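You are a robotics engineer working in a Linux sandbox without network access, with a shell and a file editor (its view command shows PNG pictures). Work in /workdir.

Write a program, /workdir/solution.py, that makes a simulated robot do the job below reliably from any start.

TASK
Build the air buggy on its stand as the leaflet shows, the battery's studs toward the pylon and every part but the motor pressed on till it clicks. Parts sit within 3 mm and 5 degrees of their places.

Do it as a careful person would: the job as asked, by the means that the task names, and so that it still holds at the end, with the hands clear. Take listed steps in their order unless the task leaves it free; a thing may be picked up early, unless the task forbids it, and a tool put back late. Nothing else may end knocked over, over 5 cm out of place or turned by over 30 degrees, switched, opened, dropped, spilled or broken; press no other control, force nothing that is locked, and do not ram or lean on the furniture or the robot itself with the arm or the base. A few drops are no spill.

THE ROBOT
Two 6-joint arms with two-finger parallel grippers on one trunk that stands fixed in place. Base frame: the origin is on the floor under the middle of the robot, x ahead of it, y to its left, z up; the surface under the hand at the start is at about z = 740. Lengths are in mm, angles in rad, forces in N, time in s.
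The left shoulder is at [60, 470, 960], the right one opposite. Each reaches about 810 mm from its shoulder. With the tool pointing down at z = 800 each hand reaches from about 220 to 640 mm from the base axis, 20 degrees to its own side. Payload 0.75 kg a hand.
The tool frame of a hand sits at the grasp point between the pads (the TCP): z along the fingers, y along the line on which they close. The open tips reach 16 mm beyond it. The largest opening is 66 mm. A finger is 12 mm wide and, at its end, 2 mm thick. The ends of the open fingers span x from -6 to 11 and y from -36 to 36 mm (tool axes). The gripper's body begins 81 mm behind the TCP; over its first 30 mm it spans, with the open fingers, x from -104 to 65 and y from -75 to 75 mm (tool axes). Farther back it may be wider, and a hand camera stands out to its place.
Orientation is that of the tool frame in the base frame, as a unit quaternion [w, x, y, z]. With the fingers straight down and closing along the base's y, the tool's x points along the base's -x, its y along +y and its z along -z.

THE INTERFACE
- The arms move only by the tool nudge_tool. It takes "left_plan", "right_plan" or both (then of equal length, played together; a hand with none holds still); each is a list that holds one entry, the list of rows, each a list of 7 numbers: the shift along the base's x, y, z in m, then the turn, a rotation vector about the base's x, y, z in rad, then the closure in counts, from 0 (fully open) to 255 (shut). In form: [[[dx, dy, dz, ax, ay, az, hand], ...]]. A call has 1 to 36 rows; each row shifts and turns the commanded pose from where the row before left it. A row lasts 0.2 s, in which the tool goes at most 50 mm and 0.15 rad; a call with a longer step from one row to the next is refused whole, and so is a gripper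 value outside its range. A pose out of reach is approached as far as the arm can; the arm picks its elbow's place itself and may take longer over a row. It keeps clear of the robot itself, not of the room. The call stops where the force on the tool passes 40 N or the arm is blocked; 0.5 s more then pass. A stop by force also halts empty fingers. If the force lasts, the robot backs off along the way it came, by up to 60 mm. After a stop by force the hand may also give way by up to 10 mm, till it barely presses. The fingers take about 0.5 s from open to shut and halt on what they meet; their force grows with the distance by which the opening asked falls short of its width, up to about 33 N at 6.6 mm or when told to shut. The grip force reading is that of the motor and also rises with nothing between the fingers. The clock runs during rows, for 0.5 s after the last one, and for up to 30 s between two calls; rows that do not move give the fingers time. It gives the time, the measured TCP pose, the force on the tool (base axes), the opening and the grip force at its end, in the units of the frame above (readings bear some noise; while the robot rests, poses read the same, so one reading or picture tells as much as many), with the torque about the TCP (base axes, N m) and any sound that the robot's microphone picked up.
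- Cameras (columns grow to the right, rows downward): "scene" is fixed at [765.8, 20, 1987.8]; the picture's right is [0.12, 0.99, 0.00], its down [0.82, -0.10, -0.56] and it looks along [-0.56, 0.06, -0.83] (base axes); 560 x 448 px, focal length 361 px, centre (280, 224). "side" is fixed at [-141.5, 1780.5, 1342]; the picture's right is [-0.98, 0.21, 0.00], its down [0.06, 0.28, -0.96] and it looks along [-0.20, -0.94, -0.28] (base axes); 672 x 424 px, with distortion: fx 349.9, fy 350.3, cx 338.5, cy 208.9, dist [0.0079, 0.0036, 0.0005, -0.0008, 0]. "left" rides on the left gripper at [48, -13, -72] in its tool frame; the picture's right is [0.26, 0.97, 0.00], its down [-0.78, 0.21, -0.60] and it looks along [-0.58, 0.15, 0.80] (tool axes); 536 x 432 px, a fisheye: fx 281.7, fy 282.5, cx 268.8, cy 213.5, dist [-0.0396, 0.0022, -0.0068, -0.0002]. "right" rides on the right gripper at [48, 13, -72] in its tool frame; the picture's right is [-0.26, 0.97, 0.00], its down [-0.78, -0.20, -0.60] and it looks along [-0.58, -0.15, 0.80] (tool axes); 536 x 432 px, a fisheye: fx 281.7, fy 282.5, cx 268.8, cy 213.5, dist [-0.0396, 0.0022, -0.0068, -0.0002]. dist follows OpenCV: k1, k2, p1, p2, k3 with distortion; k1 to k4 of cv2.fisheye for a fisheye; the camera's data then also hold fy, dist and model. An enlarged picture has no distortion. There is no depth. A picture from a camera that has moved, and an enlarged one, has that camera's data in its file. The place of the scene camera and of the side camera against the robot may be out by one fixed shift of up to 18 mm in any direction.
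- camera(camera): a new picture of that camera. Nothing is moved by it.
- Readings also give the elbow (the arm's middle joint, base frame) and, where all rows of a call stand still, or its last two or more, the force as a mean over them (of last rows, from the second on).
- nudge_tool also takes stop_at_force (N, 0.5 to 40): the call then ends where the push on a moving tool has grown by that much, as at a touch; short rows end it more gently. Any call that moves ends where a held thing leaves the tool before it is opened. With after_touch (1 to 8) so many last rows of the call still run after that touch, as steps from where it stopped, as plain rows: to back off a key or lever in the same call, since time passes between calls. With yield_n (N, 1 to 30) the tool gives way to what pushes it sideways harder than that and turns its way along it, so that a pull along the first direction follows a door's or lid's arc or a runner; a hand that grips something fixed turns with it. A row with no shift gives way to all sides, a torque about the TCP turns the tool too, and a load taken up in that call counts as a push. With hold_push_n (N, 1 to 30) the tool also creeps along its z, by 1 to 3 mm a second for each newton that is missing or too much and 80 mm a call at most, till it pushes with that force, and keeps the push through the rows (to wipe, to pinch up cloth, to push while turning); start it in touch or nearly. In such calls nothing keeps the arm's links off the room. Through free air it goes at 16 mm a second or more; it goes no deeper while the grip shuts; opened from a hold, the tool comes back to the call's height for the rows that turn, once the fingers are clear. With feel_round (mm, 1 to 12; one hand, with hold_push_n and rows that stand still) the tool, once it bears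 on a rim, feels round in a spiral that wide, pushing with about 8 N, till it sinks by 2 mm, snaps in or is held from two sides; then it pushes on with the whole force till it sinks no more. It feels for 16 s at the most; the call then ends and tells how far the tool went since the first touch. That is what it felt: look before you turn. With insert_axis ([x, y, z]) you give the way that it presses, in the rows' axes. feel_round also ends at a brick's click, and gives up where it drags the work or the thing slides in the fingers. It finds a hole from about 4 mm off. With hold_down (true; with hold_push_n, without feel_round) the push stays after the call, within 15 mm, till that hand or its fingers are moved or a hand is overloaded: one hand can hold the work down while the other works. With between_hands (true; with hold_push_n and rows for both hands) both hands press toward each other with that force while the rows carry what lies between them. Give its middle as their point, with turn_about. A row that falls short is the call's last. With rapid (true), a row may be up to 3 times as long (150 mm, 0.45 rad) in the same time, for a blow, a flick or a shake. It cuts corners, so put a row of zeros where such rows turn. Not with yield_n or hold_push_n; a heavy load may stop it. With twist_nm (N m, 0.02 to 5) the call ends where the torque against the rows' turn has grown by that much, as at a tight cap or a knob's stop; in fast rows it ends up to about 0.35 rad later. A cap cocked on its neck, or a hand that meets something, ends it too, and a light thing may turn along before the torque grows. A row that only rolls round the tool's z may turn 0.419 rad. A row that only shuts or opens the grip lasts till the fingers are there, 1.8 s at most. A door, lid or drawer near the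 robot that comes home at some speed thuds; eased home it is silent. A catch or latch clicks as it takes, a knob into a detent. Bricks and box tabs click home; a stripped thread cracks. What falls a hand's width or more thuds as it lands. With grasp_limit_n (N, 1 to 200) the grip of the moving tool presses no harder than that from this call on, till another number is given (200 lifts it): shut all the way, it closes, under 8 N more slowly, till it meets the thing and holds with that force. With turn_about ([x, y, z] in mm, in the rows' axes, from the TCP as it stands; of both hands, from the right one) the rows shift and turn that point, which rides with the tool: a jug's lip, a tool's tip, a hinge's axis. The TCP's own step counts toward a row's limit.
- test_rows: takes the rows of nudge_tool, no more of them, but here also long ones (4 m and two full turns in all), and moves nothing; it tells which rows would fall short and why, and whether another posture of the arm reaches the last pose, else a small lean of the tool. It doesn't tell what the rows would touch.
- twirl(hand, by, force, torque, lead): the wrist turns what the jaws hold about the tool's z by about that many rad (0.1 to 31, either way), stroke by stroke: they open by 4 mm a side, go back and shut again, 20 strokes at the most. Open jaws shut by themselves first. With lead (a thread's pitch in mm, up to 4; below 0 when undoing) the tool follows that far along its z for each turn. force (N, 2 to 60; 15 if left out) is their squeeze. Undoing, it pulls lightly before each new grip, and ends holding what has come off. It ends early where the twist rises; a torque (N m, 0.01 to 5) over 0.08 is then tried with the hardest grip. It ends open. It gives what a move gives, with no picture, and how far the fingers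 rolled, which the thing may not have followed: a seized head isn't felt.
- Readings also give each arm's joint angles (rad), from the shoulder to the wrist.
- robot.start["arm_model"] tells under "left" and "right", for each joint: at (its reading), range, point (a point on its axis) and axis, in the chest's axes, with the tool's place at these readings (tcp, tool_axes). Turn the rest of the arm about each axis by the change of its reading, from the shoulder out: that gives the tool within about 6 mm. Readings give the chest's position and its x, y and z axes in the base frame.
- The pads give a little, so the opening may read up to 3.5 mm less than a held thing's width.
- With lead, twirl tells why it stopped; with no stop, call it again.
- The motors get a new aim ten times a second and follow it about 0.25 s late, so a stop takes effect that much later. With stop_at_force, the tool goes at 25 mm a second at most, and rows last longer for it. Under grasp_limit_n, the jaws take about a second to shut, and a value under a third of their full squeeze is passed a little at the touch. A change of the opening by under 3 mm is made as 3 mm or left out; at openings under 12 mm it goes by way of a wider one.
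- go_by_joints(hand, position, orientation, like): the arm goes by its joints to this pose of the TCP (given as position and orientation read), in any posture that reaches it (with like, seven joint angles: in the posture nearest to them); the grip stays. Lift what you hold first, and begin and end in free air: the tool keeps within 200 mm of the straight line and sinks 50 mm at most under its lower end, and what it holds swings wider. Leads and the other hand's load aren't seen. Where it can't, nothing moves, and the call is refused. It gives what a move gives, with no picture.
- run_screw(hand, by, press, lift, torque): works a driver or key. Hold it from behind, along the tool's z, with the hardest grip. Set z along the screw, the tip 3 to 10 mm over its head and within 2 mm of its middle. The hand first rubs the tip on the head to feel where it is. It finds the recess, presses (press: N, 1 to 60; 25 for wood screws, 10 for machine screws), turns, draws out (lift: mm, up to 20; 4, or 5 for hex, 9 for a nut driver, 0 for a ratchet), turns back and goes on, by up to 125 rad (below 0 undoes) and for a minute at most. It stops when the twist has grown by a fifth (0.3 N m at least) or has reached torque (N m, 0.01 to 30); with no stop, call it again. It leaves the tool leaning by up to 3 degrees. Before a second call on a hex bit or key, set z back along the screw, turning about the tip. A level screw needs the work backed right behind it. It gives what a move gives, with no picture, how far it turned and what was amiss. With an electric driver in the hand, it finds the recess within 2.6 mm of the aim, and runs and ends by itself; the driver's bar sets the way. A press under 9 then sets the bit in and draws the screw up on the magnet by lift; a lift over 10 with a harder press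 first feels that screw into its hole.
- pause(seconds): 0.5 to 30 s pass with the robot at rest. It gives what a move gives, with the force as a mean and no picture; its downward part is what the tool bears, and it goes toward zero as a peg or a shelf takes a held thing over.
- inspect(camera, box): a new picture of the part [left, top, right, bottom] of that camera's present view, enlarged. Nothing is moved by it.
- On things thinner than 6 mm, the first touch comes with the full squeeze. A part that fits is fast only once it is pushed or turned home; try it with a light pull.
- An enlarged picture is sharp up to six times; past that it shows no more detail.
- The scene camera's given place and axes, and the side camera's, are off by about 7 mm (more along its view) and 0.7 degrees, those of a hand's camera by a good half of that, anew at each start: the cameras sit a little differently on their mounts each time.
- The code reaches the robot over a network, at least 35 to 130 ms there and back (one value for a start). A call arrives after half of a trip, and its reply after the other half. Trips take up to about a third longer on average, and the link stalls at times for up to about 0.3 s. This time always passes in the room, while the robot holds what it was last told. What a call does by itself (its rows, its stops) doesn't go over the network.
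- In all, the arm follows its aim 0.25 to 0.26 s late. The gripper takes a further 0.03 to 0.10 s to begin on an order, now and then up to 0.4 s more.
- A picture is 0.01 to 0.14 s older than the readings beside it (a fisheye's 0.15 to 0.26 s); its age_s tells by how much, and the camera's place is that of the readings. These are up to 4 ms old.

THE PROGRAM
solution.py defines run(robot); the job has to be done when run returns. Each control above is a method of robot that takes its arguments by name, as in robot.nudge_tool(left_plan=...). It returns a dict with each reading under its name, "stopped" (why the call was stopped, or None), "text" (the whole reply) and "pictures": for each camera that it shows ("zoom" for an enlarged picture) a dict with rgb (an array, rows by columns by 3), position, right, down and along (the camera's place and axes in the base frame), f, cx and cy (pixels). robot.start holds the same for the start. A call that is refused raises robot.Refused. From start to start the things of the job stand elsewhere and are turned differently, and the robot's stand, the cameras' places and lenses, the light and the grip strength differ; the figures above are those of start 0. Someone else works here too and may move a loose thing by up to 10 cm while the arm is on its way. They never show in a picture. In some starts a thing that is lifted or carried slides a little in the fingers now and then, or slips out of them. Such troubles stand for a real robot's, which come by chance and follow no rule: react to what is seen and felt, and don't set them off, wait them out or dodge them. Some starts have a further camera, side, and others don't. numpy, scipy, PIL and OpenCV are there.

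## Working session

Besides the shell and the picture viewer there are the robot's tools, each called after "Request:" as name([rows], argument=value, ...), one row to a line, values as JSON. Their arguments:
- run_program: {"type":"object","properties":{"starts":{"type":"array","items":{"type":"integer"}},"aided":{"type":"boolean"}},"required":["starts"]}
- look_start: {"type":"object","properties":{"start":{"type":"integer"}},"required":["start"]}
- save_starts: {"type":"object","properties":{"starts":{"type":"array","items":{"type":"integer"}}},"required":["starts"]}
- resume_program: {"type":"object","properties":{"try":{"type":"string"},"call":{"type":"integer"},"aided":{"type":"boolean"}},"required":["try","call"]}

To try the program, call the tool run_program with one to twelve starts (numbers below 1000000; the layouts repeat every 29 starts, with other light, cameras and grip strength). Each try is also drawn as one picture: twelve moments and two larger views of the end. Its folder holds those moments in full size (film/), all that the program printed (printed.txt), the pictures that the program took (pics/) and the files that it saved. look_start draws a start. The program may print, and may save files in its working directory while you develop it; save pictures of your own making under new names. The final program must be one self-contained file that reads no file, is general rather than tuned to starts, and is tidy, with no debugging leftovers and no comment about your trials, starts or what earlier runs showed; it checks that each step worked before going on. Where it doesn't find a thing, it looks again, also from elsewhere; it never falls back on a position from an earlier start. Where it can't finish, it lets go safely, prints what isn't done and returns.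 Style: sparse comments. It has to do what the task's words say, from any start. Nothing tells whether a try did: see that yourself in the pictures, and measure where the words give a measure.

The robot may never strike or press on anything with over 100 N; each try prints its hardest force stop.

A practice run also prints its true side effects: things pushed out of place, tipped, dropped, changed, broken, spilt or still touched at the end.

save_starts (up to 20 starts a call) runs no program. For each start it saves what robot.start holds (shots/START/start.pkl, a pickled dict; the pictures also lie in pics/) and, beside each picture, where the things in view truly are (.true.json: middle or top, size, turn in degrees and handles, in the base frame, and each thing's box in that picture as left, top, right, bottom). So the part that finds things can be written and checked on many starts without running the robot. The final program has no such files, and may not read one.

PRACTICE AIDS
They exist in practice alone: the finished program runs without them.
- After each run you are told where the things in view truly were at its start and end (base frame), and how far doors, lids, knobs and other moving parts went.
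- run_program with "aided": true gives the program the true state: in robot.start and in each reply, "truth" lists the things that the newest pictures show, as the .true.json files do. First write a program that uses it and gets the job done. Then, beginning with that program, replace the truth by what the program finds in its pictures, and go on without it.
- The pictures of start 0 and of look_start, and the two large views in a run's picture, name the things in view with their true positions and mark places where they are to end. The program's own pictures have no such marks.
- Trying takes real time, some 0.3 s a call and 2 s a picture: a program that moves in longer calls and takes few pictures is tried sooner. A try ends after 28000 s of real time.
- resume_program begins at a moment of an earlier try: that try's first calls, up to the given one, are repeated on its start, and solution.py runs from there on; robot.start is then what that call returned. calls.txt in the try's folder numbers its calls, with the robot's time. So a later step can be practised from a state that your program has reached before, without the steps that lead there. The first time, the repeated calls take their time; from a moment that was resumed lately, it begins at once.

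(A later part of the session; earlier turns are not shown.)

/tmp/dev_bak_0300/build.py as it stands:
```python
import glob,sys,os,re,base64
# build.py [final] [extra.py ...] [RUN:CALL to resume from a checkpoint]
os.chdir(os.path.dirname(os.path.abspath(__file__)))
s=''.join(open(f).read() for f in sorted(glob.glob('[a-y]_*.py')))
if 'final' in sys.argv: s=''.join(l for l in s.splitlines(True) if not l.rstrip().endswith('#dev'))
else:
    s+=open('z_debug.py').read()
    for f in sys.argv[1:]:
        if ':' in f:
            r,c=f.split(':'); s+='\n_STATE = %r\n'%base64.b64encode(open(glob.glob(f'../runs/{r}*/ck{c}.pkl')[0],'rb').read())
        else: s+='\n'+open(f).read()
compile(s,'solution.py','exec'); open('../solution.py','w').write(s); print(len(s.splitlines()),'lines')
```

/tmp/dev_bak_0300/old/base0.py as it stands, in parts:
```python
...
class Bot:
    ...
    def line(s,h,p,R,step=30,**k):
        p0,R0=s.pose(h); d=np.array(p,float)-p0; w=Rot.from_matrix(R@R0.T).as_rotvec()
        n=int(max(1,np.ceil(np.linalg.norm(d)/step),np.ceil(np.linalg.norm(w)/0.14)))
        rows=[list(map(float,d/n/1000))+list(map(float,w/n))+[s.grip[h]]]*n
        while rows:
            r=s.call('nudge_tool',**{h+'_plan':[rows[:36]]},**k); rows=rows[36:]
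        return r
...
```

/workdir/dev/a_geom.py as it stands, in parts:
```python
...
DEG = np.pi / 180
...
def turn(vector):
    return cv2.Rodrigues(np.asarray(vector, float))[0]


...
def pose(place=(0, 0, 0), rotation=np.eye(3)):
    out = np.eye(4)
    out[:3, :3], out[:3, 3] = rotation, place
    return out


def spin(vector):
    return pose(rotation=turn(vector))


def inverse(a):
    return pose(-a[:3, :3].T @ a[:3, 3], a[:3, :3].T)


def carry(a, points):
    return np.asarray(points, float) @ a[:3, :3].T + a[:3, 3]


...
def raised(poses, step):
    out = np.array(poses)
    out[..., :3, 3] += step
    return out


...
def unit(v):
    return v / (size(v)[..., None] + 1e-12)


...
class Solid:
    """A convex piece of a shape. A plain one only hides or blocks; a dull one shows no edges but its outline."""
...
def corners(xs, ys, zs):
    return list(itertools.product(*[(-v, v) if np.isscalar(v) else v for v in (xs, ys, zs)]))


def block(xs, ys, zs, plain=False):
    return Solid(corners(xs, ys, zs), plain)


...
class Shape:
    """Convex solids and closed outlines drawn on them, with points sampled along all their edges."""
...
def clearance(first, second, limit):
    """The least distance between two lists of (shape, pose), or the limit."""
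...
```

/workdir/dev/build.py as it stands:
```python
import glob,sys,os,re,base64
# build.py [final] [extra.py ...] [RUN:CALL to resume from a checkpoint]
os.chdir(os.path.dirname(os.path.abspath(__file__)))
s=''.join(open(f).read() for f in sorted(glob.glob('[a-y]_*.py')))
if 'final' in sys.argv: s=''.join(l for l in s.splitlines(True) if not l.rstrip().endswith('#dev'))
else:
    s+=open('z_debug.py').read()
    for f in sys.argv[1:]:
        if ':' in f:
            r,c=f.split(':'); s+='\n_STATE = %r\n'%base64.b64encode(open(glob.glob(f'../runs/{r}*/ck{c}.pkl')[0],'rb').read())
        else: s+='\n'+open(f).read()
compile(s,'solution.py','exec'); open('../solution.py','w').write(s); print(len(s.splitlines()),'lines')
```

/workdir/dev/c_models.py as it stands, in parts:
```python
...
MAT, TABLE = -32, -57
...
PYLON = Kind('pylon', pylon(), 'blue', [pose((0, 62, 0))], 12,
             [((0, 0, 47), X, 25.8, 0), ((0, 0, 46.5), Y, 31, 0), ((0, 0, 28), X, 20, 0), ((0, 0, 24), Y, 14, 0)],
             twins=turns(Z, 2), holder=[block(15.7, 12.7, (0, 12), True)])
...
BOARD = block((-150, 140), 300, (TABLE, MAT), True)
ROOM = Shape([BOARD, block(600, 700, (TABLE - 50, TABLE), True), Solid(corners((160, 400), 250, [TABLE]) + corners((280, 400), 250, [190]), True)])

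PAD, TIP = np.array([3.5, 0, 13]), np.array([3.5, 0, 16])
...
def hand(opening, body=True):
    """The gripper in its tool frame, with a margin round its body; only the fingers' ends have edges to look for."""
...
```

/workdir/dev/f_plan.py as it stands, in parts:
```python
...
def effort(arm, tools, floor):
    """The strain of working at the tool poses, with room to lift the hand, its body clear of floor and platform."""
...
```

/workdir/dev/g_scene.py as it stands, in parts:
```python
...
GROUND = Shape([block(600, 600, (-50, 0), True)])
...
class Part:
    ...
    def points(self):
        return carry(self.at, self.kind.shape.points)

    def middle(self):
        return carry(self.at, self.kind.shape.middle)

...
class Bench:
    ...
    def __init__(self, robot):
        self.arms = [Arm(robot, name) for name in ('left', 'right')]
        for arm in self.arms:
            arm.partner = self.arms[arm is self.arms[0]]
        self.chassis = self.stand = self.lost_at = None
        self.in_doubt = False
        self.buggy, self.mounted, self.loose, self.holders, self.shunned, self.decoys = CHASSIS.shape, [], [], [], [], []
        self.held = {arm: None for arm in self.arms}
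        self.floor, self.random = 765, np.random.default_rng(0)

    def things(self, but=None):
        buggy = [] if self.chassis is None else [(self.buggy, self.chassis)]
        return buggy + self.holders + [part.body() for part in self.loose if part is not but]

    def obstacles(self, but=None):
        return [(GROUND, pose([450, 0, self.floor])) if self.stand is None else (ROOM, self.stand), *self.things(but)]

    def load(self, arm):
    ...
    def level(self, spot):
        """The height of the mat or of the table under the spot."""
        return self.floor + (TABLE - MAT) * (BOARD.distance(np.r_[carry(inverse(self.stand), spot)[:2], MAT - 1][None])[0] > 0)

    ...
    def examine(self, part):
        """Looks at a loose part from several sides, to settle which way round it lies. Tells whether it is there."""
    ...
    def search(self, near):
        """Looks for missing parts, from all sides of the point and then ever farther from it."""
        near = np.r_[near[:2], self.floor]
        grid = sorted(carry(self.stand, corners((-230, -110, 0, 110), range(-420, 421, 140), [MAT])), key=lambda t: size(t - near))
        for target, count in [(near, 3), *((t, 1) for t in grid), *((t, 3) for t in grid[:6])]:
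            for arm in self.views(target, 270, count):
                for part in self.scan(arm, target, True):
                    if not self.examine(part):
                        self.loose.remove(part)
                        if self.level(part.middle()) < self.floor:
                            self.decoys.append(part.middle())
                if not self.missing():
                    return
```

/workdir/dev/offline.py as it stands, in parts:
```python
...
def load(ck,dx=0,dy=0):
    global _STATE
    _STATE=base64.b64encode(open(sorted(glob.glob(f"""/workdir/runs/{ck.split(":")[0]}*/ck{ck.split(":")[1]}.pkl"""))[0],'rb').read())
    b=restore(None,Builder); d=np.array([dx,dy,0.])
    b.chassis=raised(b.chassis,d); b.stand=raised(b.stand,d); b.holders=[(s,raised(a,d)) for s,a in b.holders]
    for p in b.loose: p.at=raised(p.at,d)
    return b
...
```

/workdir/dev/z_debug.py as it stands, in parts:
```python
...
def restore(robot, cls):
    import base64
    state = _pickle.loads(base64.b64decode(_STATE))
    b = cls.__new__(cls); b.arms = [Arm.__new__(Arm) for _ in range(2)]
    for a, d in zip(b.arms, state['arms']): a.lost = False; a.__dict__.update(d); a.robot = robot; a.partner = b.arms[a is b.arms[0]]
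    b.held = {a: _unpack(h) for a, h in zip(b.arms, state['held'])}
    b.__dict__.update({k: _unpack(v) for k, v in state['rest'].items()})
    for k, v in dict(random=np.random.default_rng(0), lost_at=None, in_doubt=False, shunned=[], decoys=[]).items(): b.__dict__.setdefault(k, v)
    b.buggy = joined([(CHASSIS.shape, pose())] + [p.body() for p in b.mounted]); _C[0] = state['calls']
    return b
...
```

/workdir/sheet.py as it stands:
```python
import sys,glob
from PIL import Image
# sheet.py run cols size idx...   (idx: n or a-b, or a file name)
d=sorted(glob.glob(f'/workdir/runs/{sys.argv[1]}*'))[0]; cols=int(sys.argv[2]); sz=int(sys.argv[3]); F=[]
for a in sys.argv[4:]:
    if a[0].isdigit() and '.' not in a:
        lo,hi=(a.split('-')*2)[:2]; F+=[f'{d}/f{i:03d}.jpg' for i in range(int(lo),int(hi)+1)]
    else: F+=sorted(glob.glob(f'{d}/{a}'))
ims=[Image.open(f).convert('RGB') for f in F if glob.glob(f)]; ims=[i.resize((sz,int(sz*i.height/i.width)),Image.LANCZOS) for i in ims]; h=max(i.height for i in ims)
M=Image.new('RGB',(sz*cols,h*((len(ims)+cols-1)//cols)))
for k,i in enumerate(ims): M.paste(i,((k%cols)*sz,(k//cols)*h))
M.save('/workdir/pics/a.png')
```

```bash
cd /workdir/dev; cat d_kin.py | head -50; cat > /tmp/t1.py <<'E'
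import sys; sys.path.insert(0,'/workdir/dev')
from offline import *
b=load('042_start107:939')
part=next(p for p in b.loose if p.kind is PYLON)
# lying on its side
z=unit(np.array([-0.69,0.72,0.06])); x=unit(-Z+z*z[2]); part.at=pose([616.7,-51.8,775],np.c_[x,np.cross(z,x),z]); part.fallen=True
print(part.middle(), b.stand[:3,3])
for arm in b.arms:
    for lean in range(30,75,5):
        n=0; best=-99
        for way in range(0,360,10):
          A=np.array([spin(lean*DEG*(turn(Z*way*DEG)@X))@spin(Z*r*DEG)@spin(Y*np.pi) for r in range(0,360,20)])
          T=raised(A, part.middle()-A[:,:3,:3]@TIP)
          e=effort(arm,T,b.floor)
          for t in T[np.isfinite(e)]:
              c=clearance([(hand(20),t)],b.obstacles(part),20); n+=1
              if c>best: best=c; bw=np.round(np.arctan2(t[1,2],t[0,2])/DEG)
        print(arm.name,lean,n,round(best,1),n and bw)
E
python /tmp/t1.py
```

```text
# ---------------------------------------------------------------- the arms' geometry

SIDE = {'left': -1, 'right': 1}
UPPER, FORE, HAND = np.array([60., 0, 300]), 300., 199.7
LOWEST = np.array([-3.05, -1.81, 0.30, -3.05, -1.83, -3.05])
HIGHEST = np.array([3.05, 1.22, 3.10, 3.05, 2.19, 3.05])


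def chain(shoulder, q):
    """The tool's pose, and a point on and the direction of each joint's axis."""
    waist = turn(Z * q[0])
    upper = waist @ turn(Y * q[1])
    fore = upper @ turn(Y * q[2])
    rolled = fore @ turn(Z * q[3])
    tool = rolled @ turn(Y * q[4]) @ turn(Z * q[5])
    elbow = shoulder + upper @ UPPER
    wrist = elbow + FORE * fore[:, 2]
    return (pose(wrist + HAND * tool[:, 2], tool), np.array([shoulder, shoulder, elbow, wrist, wrist, wrist]),
            np.array([Z, waist[:, 1], waist[:, 1], fore[:, 2], rolled[:, 1], tool[:, 2]]))


def jacobian(shoulder, q, point=(0, 0, 0)):
    tool, points, axes = chain(shoulder, q)
    return np.vstack([np.cross(axes, carry(tool, point) - points).T, axes.T])


def joints_for(shoulder, tools):
    """Joint angles (elbow up, wrist bent down) for one or many tool poses; NaN where they are out of reach."""
    tools = np.asarray(tools)
    x, y, z = np.moveaxis(tools[..., :3, 3] - HAND * tools[..., :3, 2] - shoulder, -1, 0)
    out, length, upper = np.hypot(x, y), np.sqrt(x * x + y * y + z * z), size(UPPER)
    bend = (length ** 2 - upper ** 2 - FORE ** 2) / (2 * upper * FORE)
    bend = np.arccos(np.where(np.abs(bend) < 1, bend, np.nan))
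    lift = np.arctan2(out, z) - np.arctan2(FORE * np.sin(bend), upper + FORE * np.cos(bend))
    crank, waist, slope = np.arctan2(UPPER[0], UPPER[2]), np.arctan2(y, x), lift + bend
    cw, sw, cs, ss = np.cos(waist), np.sin(waist), np.cos(slope), np.sin(slope)
    fore = np.stack([np.stack(axis, -1) for axis in ((cw * cs, sw * cs, -ss), (-sw, cw, 0 * cw), (cw * ss, sw * ss, cs))], -2)
    m = fore @ tools[..., :3, :3]
    return np.stack([waist, lift - crank, bend + crank, np.arctan2(m[..., 1, 2], m[..., 0, 2]),
                     np.arccos(np.clip(m[..., 2, 2], -1, 1)), np.arctan2(m[..., 2, 1], -m[..., 2, 0])], -1)
[598.4  -32.7  776.59] [481.14 -25.36 797.1 ]
left 30 0 -99 0
left 35 0 -99 0
left 40 0 -99 0
left 45 0 -99 0
left 50 0 -99 0
left 55 0 -99 0
left 60 0 -99 0
left 65 0 -99 0
left 70 0 -99 0
right 30 0 -99 0
right 35 52 2.1 50.0
right 40 84 -1.4 60.0
right 45 61 -3.0 60.0
right 50 35 0.3 70.0
right 55 0 -99 0
right 60 0 -99 0
right 65 0 -99 0
right 70 0 -99 0
```

```bash
cd /workdir; ./lg2 045 971 995 "try|examine|review"; ./lg2 045 1350 1375 "try|examine|review"; ./lg2 042_start111 922 945 "try|examine|review"
```

```text
[971 p37 42s] drag pylon [10.35 -38.64 0.] [0. 0. 13.48]
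[980 p37 50s] steady right 48.00 [-0.99 -1.45 1.23 -0.24 -0.07 0.28] [-4.1 -2. 6.6]
[981 p37 50s] dragging [9.45 -9.51 -2.17] [-1.3 -0.9 4.2]
[982 p37 51s] dragging [12.81 -15.36 -2.94] [-7.1 -3.2 6.8]
[983 p37 51s] dragging [12.68 -16.04 -3.57] [-6.3 -3. 7.3]
[984 p37 52s] dragging [18.38 -25.05 -5.26] [-1.6 -0.1 2.]
[985 p37 52s] dragging [18.73 -28.45 -10.3] [-1.5 -0.9 2.]
[986 p37 53s] dragging [15.79 -31.63 -19.97] [-6.1 -1.7 2.4]
[987 p37 53s] dragging [15.72 -33.16 -22.94] [2.3 1.5 4.2]
[1350 p298 421s] drag pylon [10.35 38.64 0.] [0. 0. 11.49]
[1359 p298 429s] steady right 48.00 [0.18 0.08 1.63 -0.34 -0.47 0.17] [-2.3 -1.4 5.]
[1360 p298 430s] dragging [0.04 0.78 -1.55] [1.3 -0.6 3.8]
[1361 p298 431s] dragging [0.11 1.6 -1.51] [-0.4 -2.1 4.5]
[1362 p298 431s] dragging [-0.97 3.21 -1.32] [-2. -4.1 5.3]
[1363 p298 432s] dragging [-6.03 10.92 -0.39] [-2.3 -2.4 5.3]
[1364 p298 433s] dragging [-5.73 11.14 -0.37] [0.2 0. 3.2]
[1365 p298 434s] dragging [-5.56 11.14 -0.55] [-1.7 -2.3 4.2]
[1366 p298 435s] dragging [-5.62 11.22 -0.54] [-5.4 -3.5 5.5]
[1367 p298 435s] dragging [-6.06 12.01 -0.72] [-2.4 -3.4 4.7]
[1368 p298 436s] dragging [-6.26 12.4 -0.82] [-1.4 -3.4 4.7]
[1369 p298 437s] dragging [-11.23 19.33 -0.4] [-5.1 -3. 3.8]
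[1370 p298 438s] dragging [-10.77 19.72 -0.5] [2.4 0.6 3.6]
[1371 p298 439s] dragging [-10.06 19.03 -0.86] [-1.3 -1.1 4.9]
[1372 p298 439s] dragging [-9.94 19.09 -0.72] [-5.1 -4.6 5.4]
[1373 p298 440s] dragging [-9.94 19.09 -0.72] [-2.9 -2.6 4.7]
[1374 p298 441s] dragging [-9.83 19.29 -0.6] [-4.8 -3.4 3.7]
[1375 p298 442s] dragging [-9.8 19.41 -0.6] [-3.9 -2.6 3.]
[922 p424 1359s] drag motor [28.28 28.28 0.] [2.07 3.93 26.18]
[935 p424 1369s] steady left 15.00 [-1.82 1.94 0.14 0.04 0.04 0.11] [-4.4 3.9 6.6]
[936 p424 1370s] dragging [16.21 14.81 -4.52] [-3.8 4.6 1.5]
[937 p424 1371s] dragging [25.52 26.2 -8.45] [-3.6 2. 0.]
```

```bash
cd /workdir; python - <<'E'
import json
for t in json.load(open('start0/pics/000_scene.true.json')) if __import__('os').path.exists('start0/pics/000_scene.true.json') else []:
    print(t)
E
ls shots | head; python - <<'E'
import json,glob
f=sorted(glob.glob('/workdir/shots/*/pics/*scene*.true.json'))[:1]
print(f)
d=json.load(open(f[0]))
for t in (d if isinstance(d,list) else d.get('things',d)):
    if 'leaf' in str(t) or 'board' in str(t) or 'mat' in str(t): print(t)
E
python sheet.py 042_start100 2 640 film/11* ; cp pics/a.png pics/b.png; ls runs/042_start100 | grep -v -E "^f[0-9]|^ck"
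```

```text
0
1
10
11
12
13
14
15
16
17
['/workdir/shots/0/pics/000_scene.true.json']
calls.txt
film
film.png
log.txt
pics
printed.txt
solution.py
trace.pkl
```

View /workdir/runs/042_start100/film.png

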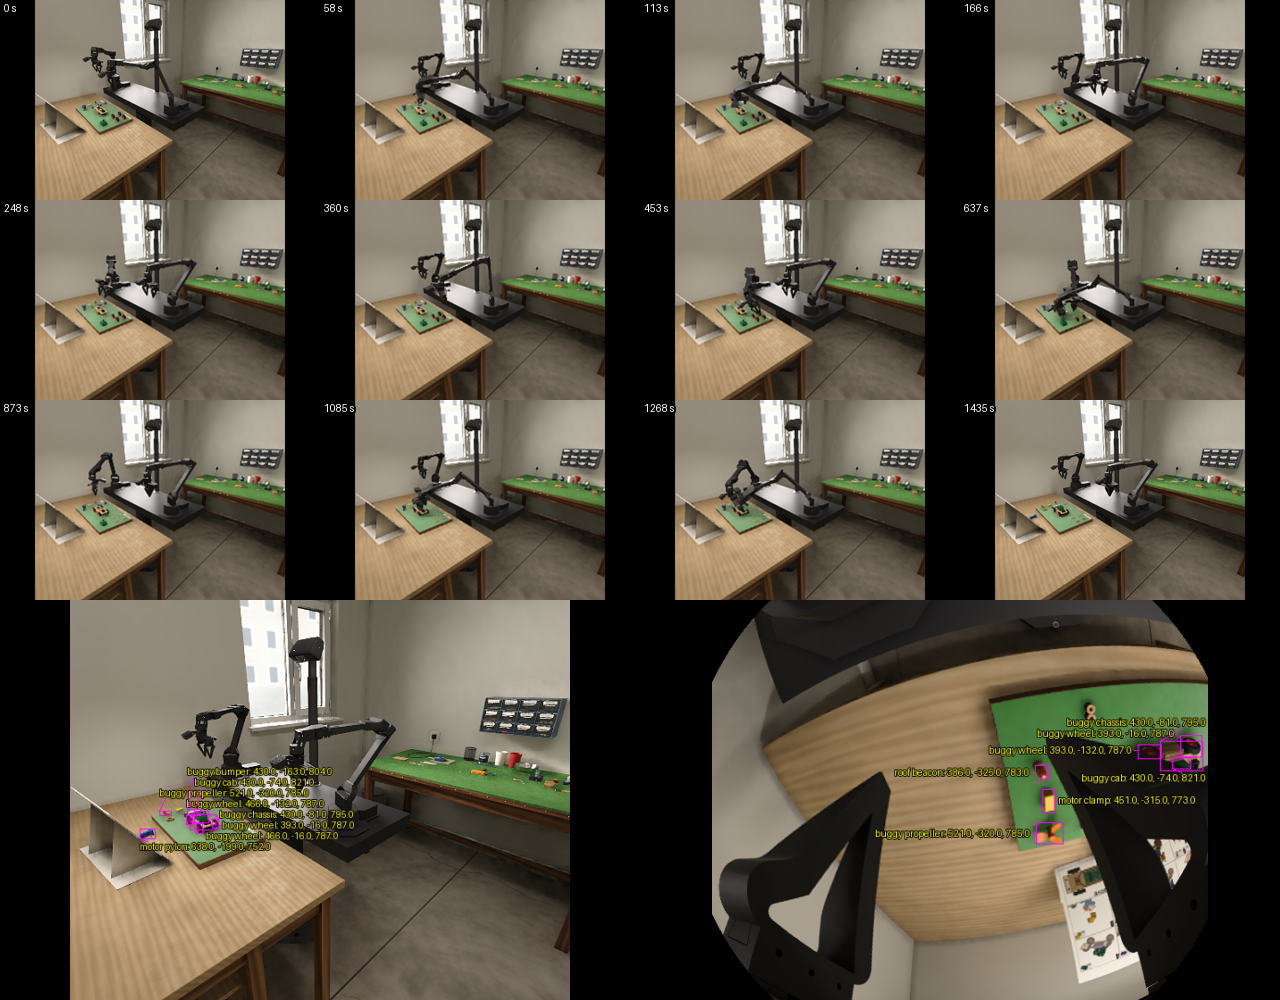

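```bash
cd /workdir; python - <<'E'
import json,glob,collections
names=collections.Counter()
for s in range(29):
    out={}
    for f in glob.glob(f'/workdir/shots/{s}/pics/*.true.json'):
        d=json.load(open(f))
        for t in (d if isinstance(d,list) else d.get('things',[])):
            names[t['name']]+=1
            if 'leaf' in t['name'] or 'chassis' in t['name']: out[t['name']]=t
    l=[v for k,v in out.items() if 'leaf' in k]; c=[v for k,v in out.items() if 'chassis' in k]
    if l and c: print(s,{k:v for k,v in l[0].items() if k not in('name','box')},[a-b for a,b in zip(l[0].get('middle',l[0].get('top')),c[0]['middle'])])
print(names)
E
```

```text
Counter({'buggy wheel': 464, 'buggy motor': 116, 'motor pylon': 116, 'motor clamp': 116, 'buggy propeller': 116, 'purple block battery': 116, 'buggy cab': 116, 'roof beacon': 116, 'buggy switch': 116, 'buggy bumper': 116, 'buggy chassis': 112, 'rear right axle': 100, 'front right axle': 72, 'air buggy board': 48, 'rear left axle': 4, 'front left axle': 4})
```

```bash
cd /workdir; python - <<'E'
import json,glob,numpy as np,cv2
ims=[]
for s in (0,1,2,3,4,6,8,17):
    f=f'shots/{s}/pics/000_scene'
    c=json.load(open(f+'.json')); im=cv2.imread(f+'.png')
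    d=json.load(open(f+'.true.json')); d=d if isinstance(d,list) else d['things']
    ch=[t for t in d if 'chassis' in t['name']]
    if not ch: continue
    m=np.array(ch[0]['middle'])+[0,7,0]
    xs,ys=np.meshgrid(np.arange(-180,420,1.5),np.arange(-380,380,1.5),indexing='ij')
    P=np.stack([xs+m[0],ys+m[1],0*xs+740],-1)-np.array(c['position'])
    R=np.array([c['right'],c['down'],c['along']]); q=P@R.T
    if 'dist' in c and c['dist'] is not None: print(s,c.get('dist'),c.get('model'))
    u=c['f']*q[...,0]/q[...,2]+c['cx']; v=c['f']*q[...,1]/q[...,2]+c['cy']
    o=cv2.remap(im,u.astype('f4'),v.astype('f4'),cv2.INTER_CUBIC)
    for x in (140,160,200,250): cv2.line(o,(0,int((x+180)/1.5)),(20,int((x+180)/1.5)),(0,0,255),1); cv2.line(o,(486,int((x+180)/1.5)),(506,int((x+180)/1.5)),(0,0,255),1)
    for y in (-250,250): cv2.line(o,(int((y+380)/1.5),380),(int((y+380)/1.5),400),(0,0,255),1)
    cv2.putText(o,str(s),(4,16),0,.6,(0,0,255),2)
    ims.append(cv2.resize(o,None,fx=.8,fy=.8,interpolation=cv2.INTER_AREA))
while len(ims)%4: ims.append(0*ims[0])
cv2.imwrite('pics/a.png',np.vstack([np.hstack(ims[i:i+4]) for i in range(0,len(ims),4)]))
E
```

```text
Traceback (most recent call last):
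  File "<stdin>", line 9, in <module>
KeyError: 'middle'
```

View /workdir/pics/a.png

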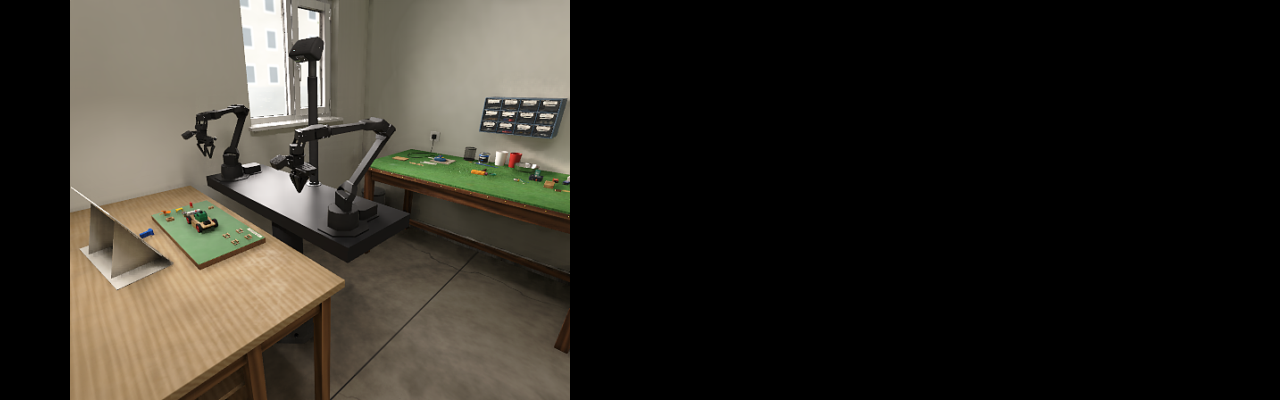

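```bash
cd /workdir; python - <<'E'
import json,glob,numpy as np,cv2
ims=[]
for s in (0,1,2,3,4,6,8,17):
    f=f'shots/{s}/pics/000_scene'
    c=json.load(open(f+'.json')); im=cv2.imread(f+'.png')
    d=json.load(open(f+'.true.json')); d=d if isinstance(d,list) else d['things']
    ch=[t for t in d if 'chassis' in t['name']]
    if not ch: continue
    if s==0: print(ch[0], list(c))
    key=[k for k in ch[0] if 'middle' in k or 'top' in k][0]
    m=np.array(ch[0][key])+[0,7,0]
    xs,ys=np.meshgrid(np.arange(-180,420,1.5),np.arange(-380,380,1.5),indexing='ij')
    g=lambda *n:[c[k] for k in c if any(k.startswith(x) for x in n)][0]
    P=np.stack([xs+m[0],ys+m[1],0*xs+740],-1)-np.array(g('position'))
    R=np.array([g('right'),g('down'),g('along')]); q=P@R.T
    u=c['f']*q[...,0]/q[...,2]+c['cx']; v=c['f']*q[...,1]/q[...,2]+c['cy']
    o=cv2.remap(im,u.astype('f4'),v.astype('f4'),cv2.INTER_CUBIC)
    for x in (140,160,200,250): cv2.line(o,(0,int((x+180)/1.5)),(20,int((x+180)/1.5)),(0,0,255),1); cv2.line(o,(486,int((x+180)/1.5)),(506,int((x+180)/1.5)),(0,0,255),1)
    for y in (-250,250): cv2.line(o,(int((y+380)/1.5),380),(int((y+380)/1.5),400),(0,0,255),1)
    cv2.putText(o,str(s),(4,16),0,.6,(0,0,255),2)
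    ims.append(cv2.resize(o,None,fx=.7,fy=.7,interpolation=cv2.INTER_AREA))
while len(ims)%4: ims.append(0*ims[0])
cv2.imwrite('pics/a.png',np.vstack([np.hstack(ims[i:i+4]) for i in range(0,len(ims),4)]))
E
```

```text
{'name': 'buggy chassis', 'centre': [430.0, 18.0, 795.0], 'size': [183.0, 56.0, 28.0], 'yaw': -90.0, 'tilt': 0, 'foot_top_z': [781.0, 809.0], 'box': [239, 334, 297, 358]} ['position', 'right', 'down', 'along', 'f', 'cx', 'cy', 'age_s']Traceback (most recent call last):
  File "<stdin>", line 11, in <module>
ValueError: operands could not be broadcast together with shapes (2,) (3,) 
```

View /workdir/pics/a.png

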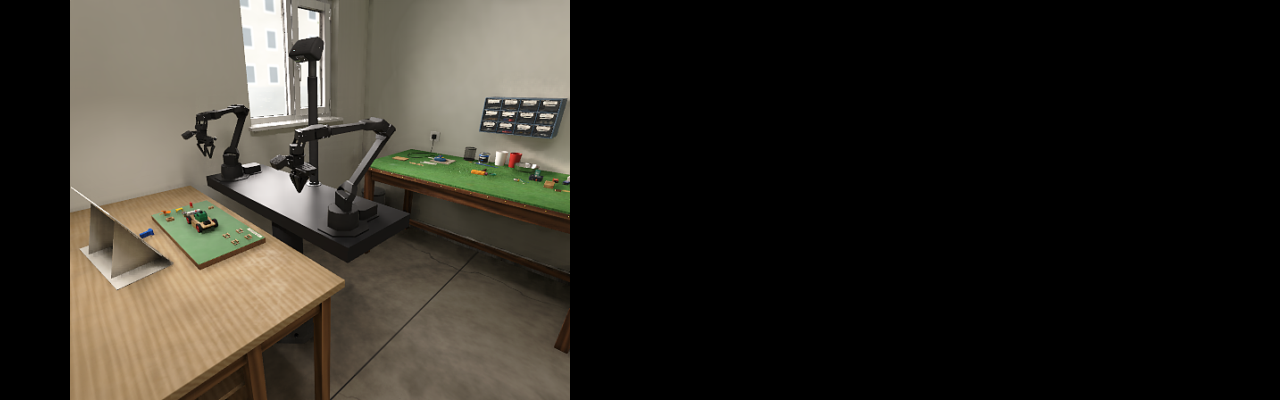

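```bash
cd /workdir; cat > /tmp/leaf.py <<'E'
import json,glob,numpy as np,cv2
ims=[]
for s in (0,1,2,3,4,6,8,17):
    f=f'shots/{s}/pics/000_scene'
    c=json.load(open(f+'.json')); im=cv2.imread(f+'.png')
    d=json.load(open(f+'.true.json')); d=d if isinstance(d,list) else d['things']
    ch=[t for t in d if 'chassis' in t['name']]
    if not ch: continue
    m=np.array(ch[0]['centre'])+[0,7,0]
    xs,ys=np.meshgrid(np.arange(-180,420,1.5),np.arange(-380,380,1.5),indexing='ij')
    P=np.stack([xs+m[0],ys+m[1],0*xs+740],-1)-np.array(c['position'])
    R=np.array([c['right'],c['down'],c['along']]); q=P@R.T
    u=c['f']*q[...,0]/q[...,2]+c['cx']; v=c['f']*q[...,1]/q[...,2]+c['cy']
    o=cv2.remap(im,u.astype('f4'),v.astype('f4'),cv2.INTER_CUBIC)
    for x in (140,160,200,250): cv2.line(o,(0,int((x+180)/1.5)),(20,int((x+180)/1.5)),(0,0,255),1); cv2.line(o,(486,int((x+180)/1.5)),(506,int((x+180)/1.5)),(0,0,255),1)
    for y in (-250,250): cv2.line(o,(int((y+380)/1.5),380),(int((y+380)/1.5),400),(0,0,255),1)
    cv2.putText(o,str(s),(4,16),0,.6,(0,0,255),2)
    ims.append(cv2.resize(o,None,fx=.7,fy=.7,interpolation=cv2.INTER_AREA))
while len(ims)%4: ims.append(0*ims[0])
cv2.imwrite('pics/a.png',np.vstack([np.hstack(ims[i:i+4]) for i in range(0,len(ims),4)])); print('ok')
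E
python /tmp/leaf.py
```

```text
ok
```

View /workdir/pics/a.png

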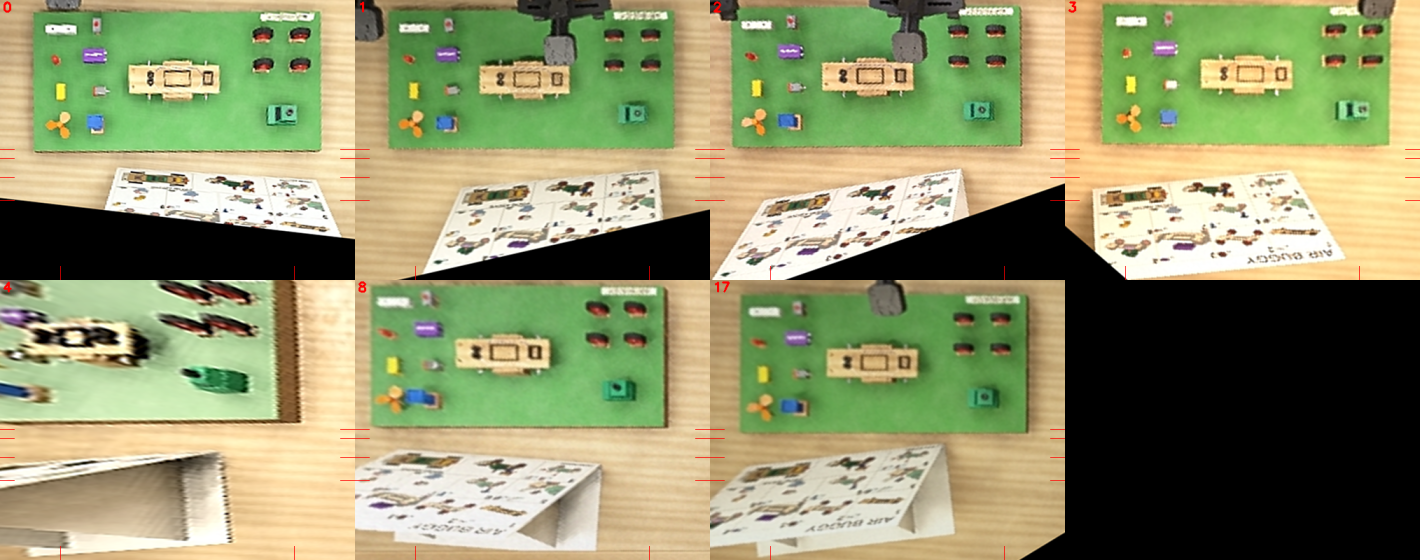

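```bash
cd /workdir; grep -n "ROOM" dev/*.py | grep -v "^dev/old"; ./ed <<'E'
sub('c_models.py',("""ROOM = Shape([BOARD, block(600, 700, (TABLE - 50, TABLE), True), Solid(corners((160, 400), 250, [TABLE]) + corners((280, 400), 250, [190]), True)])
""","""ROOM = Shape([BOARD, block(600, 700, (TABLE - 50, TABLE), True)])
EASEL = Shape([Solid(corners((0, 240), 250, [TABLE]) + corners((120, 240), 250, [190]), True)])
"""))
sub('g_scene.py',("""        return [(GROUND, pose([450, 0, self.floor])) if self.stand is None else (ROOM, self.stand), *self.things(but)]
""","""        if self.stand is None:
            return [(GROUND, pose([450, 0, self.floor])), *self.things(but)]
        return [(ROOM, self.stand), (EASEL, self.stand @ pose(self.leeway * X)), *self.things(but)]
"""),
("self.floor, self.random = 765, np.random.default_rng(0)","self.floor, self.leeway, self.random = 765, 160, np.random.default_rng(0)"),
("""                    if not self.examine(part):
                        self.loose.remove(part)
                        if self.level(part.middle()) < self.floor:
""","""                    if self.examine(part):
                        # Where a part lies, the leaflet's easel cannot stand.
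                        self.leeway = max(self.leeway, carry(inverse(self.stand), part.points())[:, 0].max() + 20)
                    else:
                        self.loose.remove(part)
                        if self.level(part.middle()) < self.floor:
"""))
sub('z_debug.py',("dict(random=","dict(leeway=160, random="))
E
cd dev; echo "_LOST = np.array([524., -198, 880])" > x_l.txt; python build.py 042_start100:726 x_l.txt x_late.txt
```

```text
dev/c_models.py:148:ROOM = Shape([BOARD, block(600, 700, (TABLE - 50, TABLE), True), Solid(corners((160, 400), 250, [TABLE]) + corners((280, 400), 250, [190]), True)])
dev/g_scene.py:130:        return [(GROUND, pose([450, 0, self.floor])) if self.stand is None else (ROOM, self.stand), *self.things(but)]
2066 lines
2085 lines
```

Request:
resume_program(try="042_start100", call=752)

```text
start 100: the program ran to its end; ended at 1850 s after 307 calls; force stops 0; side effects: none; picture: runs/046_start100/film.png
truly, at the start (base frame, mm): buggy motor middle [450.0, -230.0, 780.0], turned 0.0 degrees; buggy wheel middle [335.0, 177.0, 786.0], turned -90.0 degrees; buggy wheel middle [335.0, 101.0, 786.0], turned -90.0 degrees; buggy wheel middle [397.0, 177.0, 786.0], turned -90.0 degrees; buggy wheel middle [397.0, 101.0, 786.0], turned -90.0 degrees; motor pylon middle [520.0, -240.0, 791.0], turned -90.0 degrees; motor clamp middle [450.0, -315.0, 773.0], turned -90.0 degrees; buggy propeller middle [520.0, -320.0, 785.0], turned -90.0 degrees; purple block battery middle [375.0, -245.0, 774.0], turned -90.0 degrees; buggy cab middle [500.0, 140.0, 788.0], turned -90.0 degrees; roof beacon middle [385.0, -325.0, 783.0], turned -90.0 degrees; buggy switch middle [315.0, -240.0, 780.0], turned -90.0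 degrees; buggy bumper middle [320.0, -315.0, 772.0], turned 0.0 degrees; rear right axle middle [398.0, -17.0, 787.0], turned to 0.0 degrees (shut 0.0, open 360.0); buggy chassis middle [430.0, -81.0, 795.0], turned -90.0 degrees; air buggy board middle [425.0, -75.0, 768.0], turned -90.0 degrees
truly, at the end (base frame, mm): buggy motor middle [430.0, -9.0, 852.0], turned 0.0 degrees; buggy wheel middle [393.0, -133.0, 787.0], turned -91.0 degrees; buggy wheel middle [466.0, -134.0, 787.0], turned -91.0 degrees; buggy wheel middle [395.0, -17.0, 787.0], turned -91.0 degrees; buggy wheel middle [468.0, -18.0, 787.0], turned -91.0 degrees; motor pylon middle [431.0, -13.0, 824.0], turned 90.0 degrees; motor clamp middle [431.0, -13.0, 855.0], turned 89.0 degrees; buggy propeller middle [428.0, 9.0, 848.0], turned 180.0 degrees; purple block battery middle [430.0, -75.0, 806.0], turned -91.0 degrees; buggy cab middle [430.0, -75.0, 821.0], turned -91.0 degrees; roof beacon middle [430.0, -64.0, 851.0], turned 176.0 degrees; buggy switch middle [429.0, -129.0, 812.0], turned -90.0 degrees; buggy bumper middle [429.0, -164.0, 804.0], turned -91.0 degrees; front right axle middle [397.0, -133.0, 787.0], turned to 15.4 degrees (shut 0.0, open 360.0); buggy chassis middle [430.0, -82.0, 795.0], turned -91.0 degrees
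truly, parts that move: rear right axle turns from 0 (shut) to 360 (open) degrees: 0 at the start, -2.1 to 16.2 on the way, 15.1 at the end; front right axle turns from 0 (shut) to 360 (open) degrees: 0 at the start, -4.2 to 15.4 on the way, 15.4 at the end; front left axle turns from 0 (shut) to 360 (open) degrees: 2 at the start, 1.6 to 2 on the way, 1.6 at the end; rear left axle turns from 0 (shut) to 360 (open) degrees: 2.8 at the start, 2.6 to 2.8 on the way, 2.6 at the end
```

```bash
cd /workdir; ./lg2 046 0 870 "try|examine|review|dragging|steady|in |bear|part |buggy" | head -20; cd dev; echo "_LOST = np.array([524., -96, 880])" > x_l.txt; python build.py 042_start108:743 x_l.txt x_late.txt
```

```text
[728 p0 545s] CHECKPOINT 728 pylon
[741 p19 562s] found pylon 0.61 [663.85 -195.55 751.34] [-1. -0. 0.06]
[753 p47 571s] plan pylon 1.54
[753 p47 571s] do rP27
[764 p48 578s] shut 30.00 31.00 [-0.59 0.14 0.2 0.1 -0.02 0.13]
[768 p49 581s] plan pylon 1.04
[768 p49 581s] do rS60
[790 p55 603s] TEXT heard: snap
[791 p55 604s] seated 1 0.01 [-2.13 0.49 -0.02] [0.34 0.33 -0.24] [-1.6 -2.6 2.6]
[798 p57 611s] CHECKPOINT 798 motor
[798 p57 611s] plan motor 3.22
[798 p57 611s] do rP20
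[812 p58 618s] shut 18.20 20 [-0.15 -0.63 0.29 -0.03 0.08 0.03]
[816 p60 622s] plan motor 2.62
[816 p60 622s] do rS20
[829 p66 633s] rim 5.27 [-1.33 -1.02 -0.01] [-0.14 0.08 0.07] [-0.2 -0.2 2.1]
[854 p68 649s] CHECKPOINT 854 clamp
[854 p68 649s] plan clamp 0.68
[854 p68 649s] do rP20
[867 p69 655s] shut 30.40 31 [-0.9 -0.13 -0.29 0.27 -0.27 0.05]
2085 lines
```

Request:
resume_program(try="042_start108", call=766)

```text
start 108: the program ran to its end; ended at 2169 s after 385 calls; force stops 0; side effects: none; picture: runs/047_start108/film.png
truly, at the start (base frame, mm): buggy motor middle [450.0, -130.0, 780.0], turned 0.0 degrees; buggy wheel middle [335.0, 277.0, 786.0], turned -90.0 degrees; buggy wheel middle [335.0, 201.0, 786.0], turned -90.0 degrees; buggy wheel middle [397.0, 277.0, 786.0], turned -90.0 degrees; buggy wheel middle [397.0, 201.0, 786.0], turned -90.0 degrees; motor pylon middle [520.0, -140.0, 791.0], turned -90.0 degrees; motor clamp middle [450.0, -215.0, 773.0], turned -90.0 degrees; buggy propeller middle [520.0, -220.0, 785.0], turned -90.0 degrees; purple block battery middle [375.0, -145.0, 774.0], turned -90.0 degrees; buggy cab middle [500.0, 240.0, 788.0], turned -90.0 degrees; roof beacon middle [385.0, -225.0, 783.0], turned -90.0 degrees; buggy switch middle [315.0, -140.0, 780.0], turned -90.0 degrees; buggy bumper middle [320.0, -215.0, 772.0], turned 0.0 degrees; rear right axle middle [398.0, 83.0, 787.0], turned to 0.0 degrees (shut 0.0, open 360.0); buggy chassis middle [430.0, 18.0, 795.0], turned -90.0 degrees; front right axle middle [398.0, -33.0, 787.0], turned to 0.0 degrees (shut 0.0, open 360.0)
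truly, at the end (base frame, mm): buggy motor middle [450.0, -130.0, 780.0], turned 0.0 degrees; buggy wheel middle [394.0, -33.0, 787.0], turned -90.0 degrees; buggy wheel middle [467.0, 83.0, 787.0], turned -90.0 degrees; buggy wheel middle [394.0, 83.0, 787.0], turned -90.0 degrees; buggy wheel middle [467.0, -33.0, 787.0], turned 90.0 degrees; motor pylon middle [585.0, -122.0, 752.0], turned 93.0 degrees; motor clamp middle [450.0, -215.0, 773.0], turned -90.0 degrees; buggy propeller middle [520.0, -220.0, 785.0], turned -90.0 degrees; purple block battery middle [431.0, 25.0, 806.0], turned -91.0 degrees; buggy cab middle [431.0, 25.0, 821.0], turned -90.0 degrees; roof beacon middle [385.0, -225.0, 783.0], turned -90.0 degrees; buggy switch middle [430.0, -29.0, 812.0], turned 90.0 degrees; buggy bumper middle [430.0, -64.0, 804.0], turned 90.0 degrees; rear right axle middle [398.0, 83.0, 787.0], turned to 7.3 degrees (shut 0.0, open 360.0)
truly, parts that move: rear right axle turns from 0 (shut) to 360 (open) degrees: 0 at the start, 0 to 8.8 on the way, 7.3 at the end; front right axle turns from 0 (shut) to 360 (open) degrees: 0 at the start, -9.8 to 0 on the way, -0.8 at the end; front left axle turns from 0 (shut) to 360 (open) degrees: 21.4 at the start, 21.4 to 21.4 on the way, 21.4 at the end
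Stopped because 'too many'. Not fitted: pylon, motor, clamp, propeller, beacon
```

```bash
cd /workdir; ./lg2 047 0 99999 "try|examine|review|dragging|steady|in |bear|part |buggy" | head -18; n=$(grep -m1 "found" runs/047*/log.txt | sed -E 's/.* p([0-9]+) .*/\1/'); python sheet.py 047 3 400 $((n+27)) $((n+25)) film/11*
```

```text
[745 p0 576s] CHECKPOINT 745 pylon
[762 p17 603s] found pylon 0.73 [583.27 -129.99 743.64] [-0.01 -0.97 0.23]
[779 p51 622s] drag pylon [10.35 -38.64 0.] [0. 0. 9.62]
[814 p61 648s] found pylon 0.55 [584.36 -132.09 743.93] [-0. -0.98 0.2]
[827 p91 663s] drag pylon [-0. -40. 0.] [0. 0. 9.62]
[865 p101 692s] found pylon 0.60 [584.93 -132.39 744.62] [0.01 -0.98 0.2]
[878 p129 708s] drag pylon [-0. -40. 0.] [0. 0. 9.62]
[918 p139 738s] found pylon 0.65 [582.56 -138.76 744.96] [-0. -0.98 0.2]
[931 p167 757s] drag pylon [10.35 -38.64 0.] [0. 0. 9.62]
[963 p177 784s] found pylon 0.64 [583.39 -141.17 745.87] [-0. -0.98 0.19]
[975 p205 802s] drag pylon [20. -34.64 0.] [0. 0. 9.62]
[1009 p211 825s] found pylon 0.74 [591.81 -150.04 745.56] [-0. -0.98 0.19]
[1022 p239 841s] drag pylon [-10.35 -38.64 0.] [0. 0. 9.62]
[1069 p248 878s] found pylon 0.69 [589.3 -146.96 744.51] [-0. -0.98 0.2]
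[1081 p276 897s] drag pylon [20. -34.64 0.] [0. 0. 9.62]
[1114 p286 926s] found pylon 0.60 [589.54 -147.67 744.93] [0.01 -0.98 0.19]
[1126 p316 937s] Traceback (most recent call last):
 builder.fit(kind)
```

View /workdir/pics/a.png

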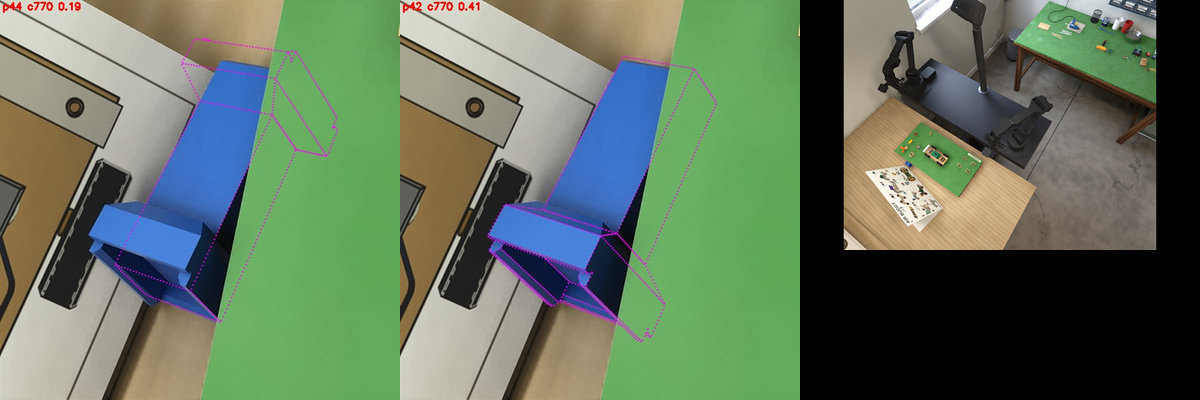

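```bash
cd /workdir/dev; echo "_LOST = np.array([457., 45, 880])" > x_l.txt; python build.py 042_start111:853 x_l.txt x_late.txt
```

```text
2085 lines
```

Request:
resume_program(try="042_start111", call=880)

```text
start 111: the program ran to its end; ended at 2586 s after 442 calls; force stops 0; side effects: none; picture: runs/048_start111/film.png
truly, at the start (base frame, mm): buggy motor middle [450.0, -80.0, 780.0], turned 0.0 degrees; buggy wheel middle [335.0, 327.0, 786.0], turned -90.0 degrees; buggy wheel middle [335.0, 251.0, 786.0], turned -90.0 degrees; buggy wheel middle [397.0, 327.0, 786.0], turned -90.0 degrees; buggy wheel middle [397.0, 251.0, 786.0], turned -90.0 degrees; motor pylon middle [520.0, -90.0, 791.0], turned -90.0 degrees; motor clamp middle [450.0, -165.0, 773.0], turned -90.0 degrees; buggy propeller middle [520.0, -170.0, 785.0], turned -90.0 degrees; purple block battery middle [375.0, -95.0, 774.0], turned -90.0 degrees; buggy cab middle [500.0, 290.0, 788.0], turned -90.0 degrees; roof beacon middle [385.0, -175.0, 783.0], turned -90.0 degrees; buggy switch middle [315.0, -90.0, 780.0], turned -90.0 degrees; buggy bumper middle [320.0, -165.0, 772.0], turned 0.0 degrees; front right axle middle [398.0, 17.0, 787.0], turned to 0.0 degrees (shut 0.0, open 360.0); buggy chassis middle [430.0, 68.0, 795.0], turned -90.0 degrees; rear right axle middle [398.0, 133.0, 787.0], turned to 0.0 degrees (shut 0.0, open 360.0)
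truly, at the end (base frame, mm): buggy motor middle [429.0, 141.0, 852.0], turned -180.0 degrees; buggy wheel middle [393.0, 132.0, 787.0], turned -89.0 degrees; buggy wheel middle [394.0, 16.0, 787.0], turned 91.0 degrees; buggy wheel middle [467.0, 17.0, 787.0], turned -89.0 degrees; buggy wheel middle [466.0, 133.0, 787.0], turned -89.0 degrees; motor pylon middle [429.0, 137.0, 824.0], turned -90.0 degrees; motor clamp middle [429.0, 137.0, 855.0], turned -90.0 degrees; buggy propeller middle [426.0, 159.0, 848.0], turned -180.0 degrees; purple block battery middle [430.0, 75.0, 806.0], turned -89.0 degrees; buggy cab middle [430.0, 75.0, 821.0], turned -90.0 degrees; roof beacon middle [430.0, 86.0, 851.0], turned 93.0 degrees; buggy switch middle [431.0, 21.0, 812.0], turned -89.0 degrees; buggy bumper middle [431.0, -14.0, 804.0], turned 91.0 degrees; buggy chassis middle [430.0, 68.0, 795.0], turned -89.0 degrees
truly, parts that move: front right axle turns from 0 (shut) to 360 (open) degrees: 0 at the start, 0 to 14.6 on the way, 14.3 at the end; rear right axle turns from 0 (shut) to 360 (open) degrees: 0 at the start, -36.7 to 2.7 on the way, -36.6 at the end; front left axle turns from 0 (shut) to 360 (open) degrees: -115.3 at the start, -115.3 to -115.2 on the way, -115.2 at the end; rear left axle turns from 0 (shut) to 360 (open) degrees: -6 at the start, -6 to -5.8 on the way, -5.8 at the end
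```

```bash
cd /workdir; ./lg2 048 0 99999 "try|examine|review|dragging|steady|in |bear|part |buggy|plan|shut|TEXT" | head -24; cd dev; echo "_LOST = np.array([445., -40, 900])" > x_l.txt; python build.py 042_start110:836 x_l.txt x_late.txt
```

```text
[855 p0 705s] CHECKPOINT 855 motor
[876 p37 737s] found motor 0.62 [486.62 61.5 775.96] [-0.99 -0. -0.17]
[895 p65 844s] drag motor [28.28 -28.28 0.] [0. 0. 10.42]
[941 p96 885s] found motor 0.62 [488.29 59.08 776.32] [-0.99 0. -0.17]
[959 p124 989s] drag motor [38.64 -10.35 0.] [0. 0. 10.86]
[1015 p179 1048s] found motor 0.62 [497.81 58.61 775.57] [-0.03 0.01 1.]
[1033 p207 1067s] do lP10
[1051 p211 1080s] do lR10
[1060 p214 1089s] down [-0.19 0.8 0.21 0.07 0.1 -0.09] [0.3 -0.5 7.]
[1063 p214 1091s] do lP0
[1080 p218 1101s] do lS1
[1108 p228 1127s] CHECKPOINT 1108 clamp
[1108 p228 1127s] do rP50
[1127 p230 1142s] do rS50
[1149 p236 1168s] seated 1 0.44 [0.11 0.42 0.] [-0.06 -0.13 -0.15] [0.7 0.4 0.8]
[1156 p238 1175s] CHECKPOINT 1156 propeller
[1156 p238 1176s] do rP0
[1170 p240 1187s] do rR0
[1179 p242 1197s] down [-0.63 0.11 -0.25 0.01 -0.07 -0.02] [-2.6 -3.2 10.2]
[1182 p242 1200s] do lP20
[1203 p244 1216s] do lS70
[1203 p244 1218s] detour left 6 [20. 15. 15. 7.63]
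[1237 p250 1262s] seated 1 -0.30 [0.15 0. 0.41] [-0.2 0.29 0.1] [0. 1.8 0.2]
[1247 p252 1275s] CHECKPOINT 1247 beacon
2085 lines
```

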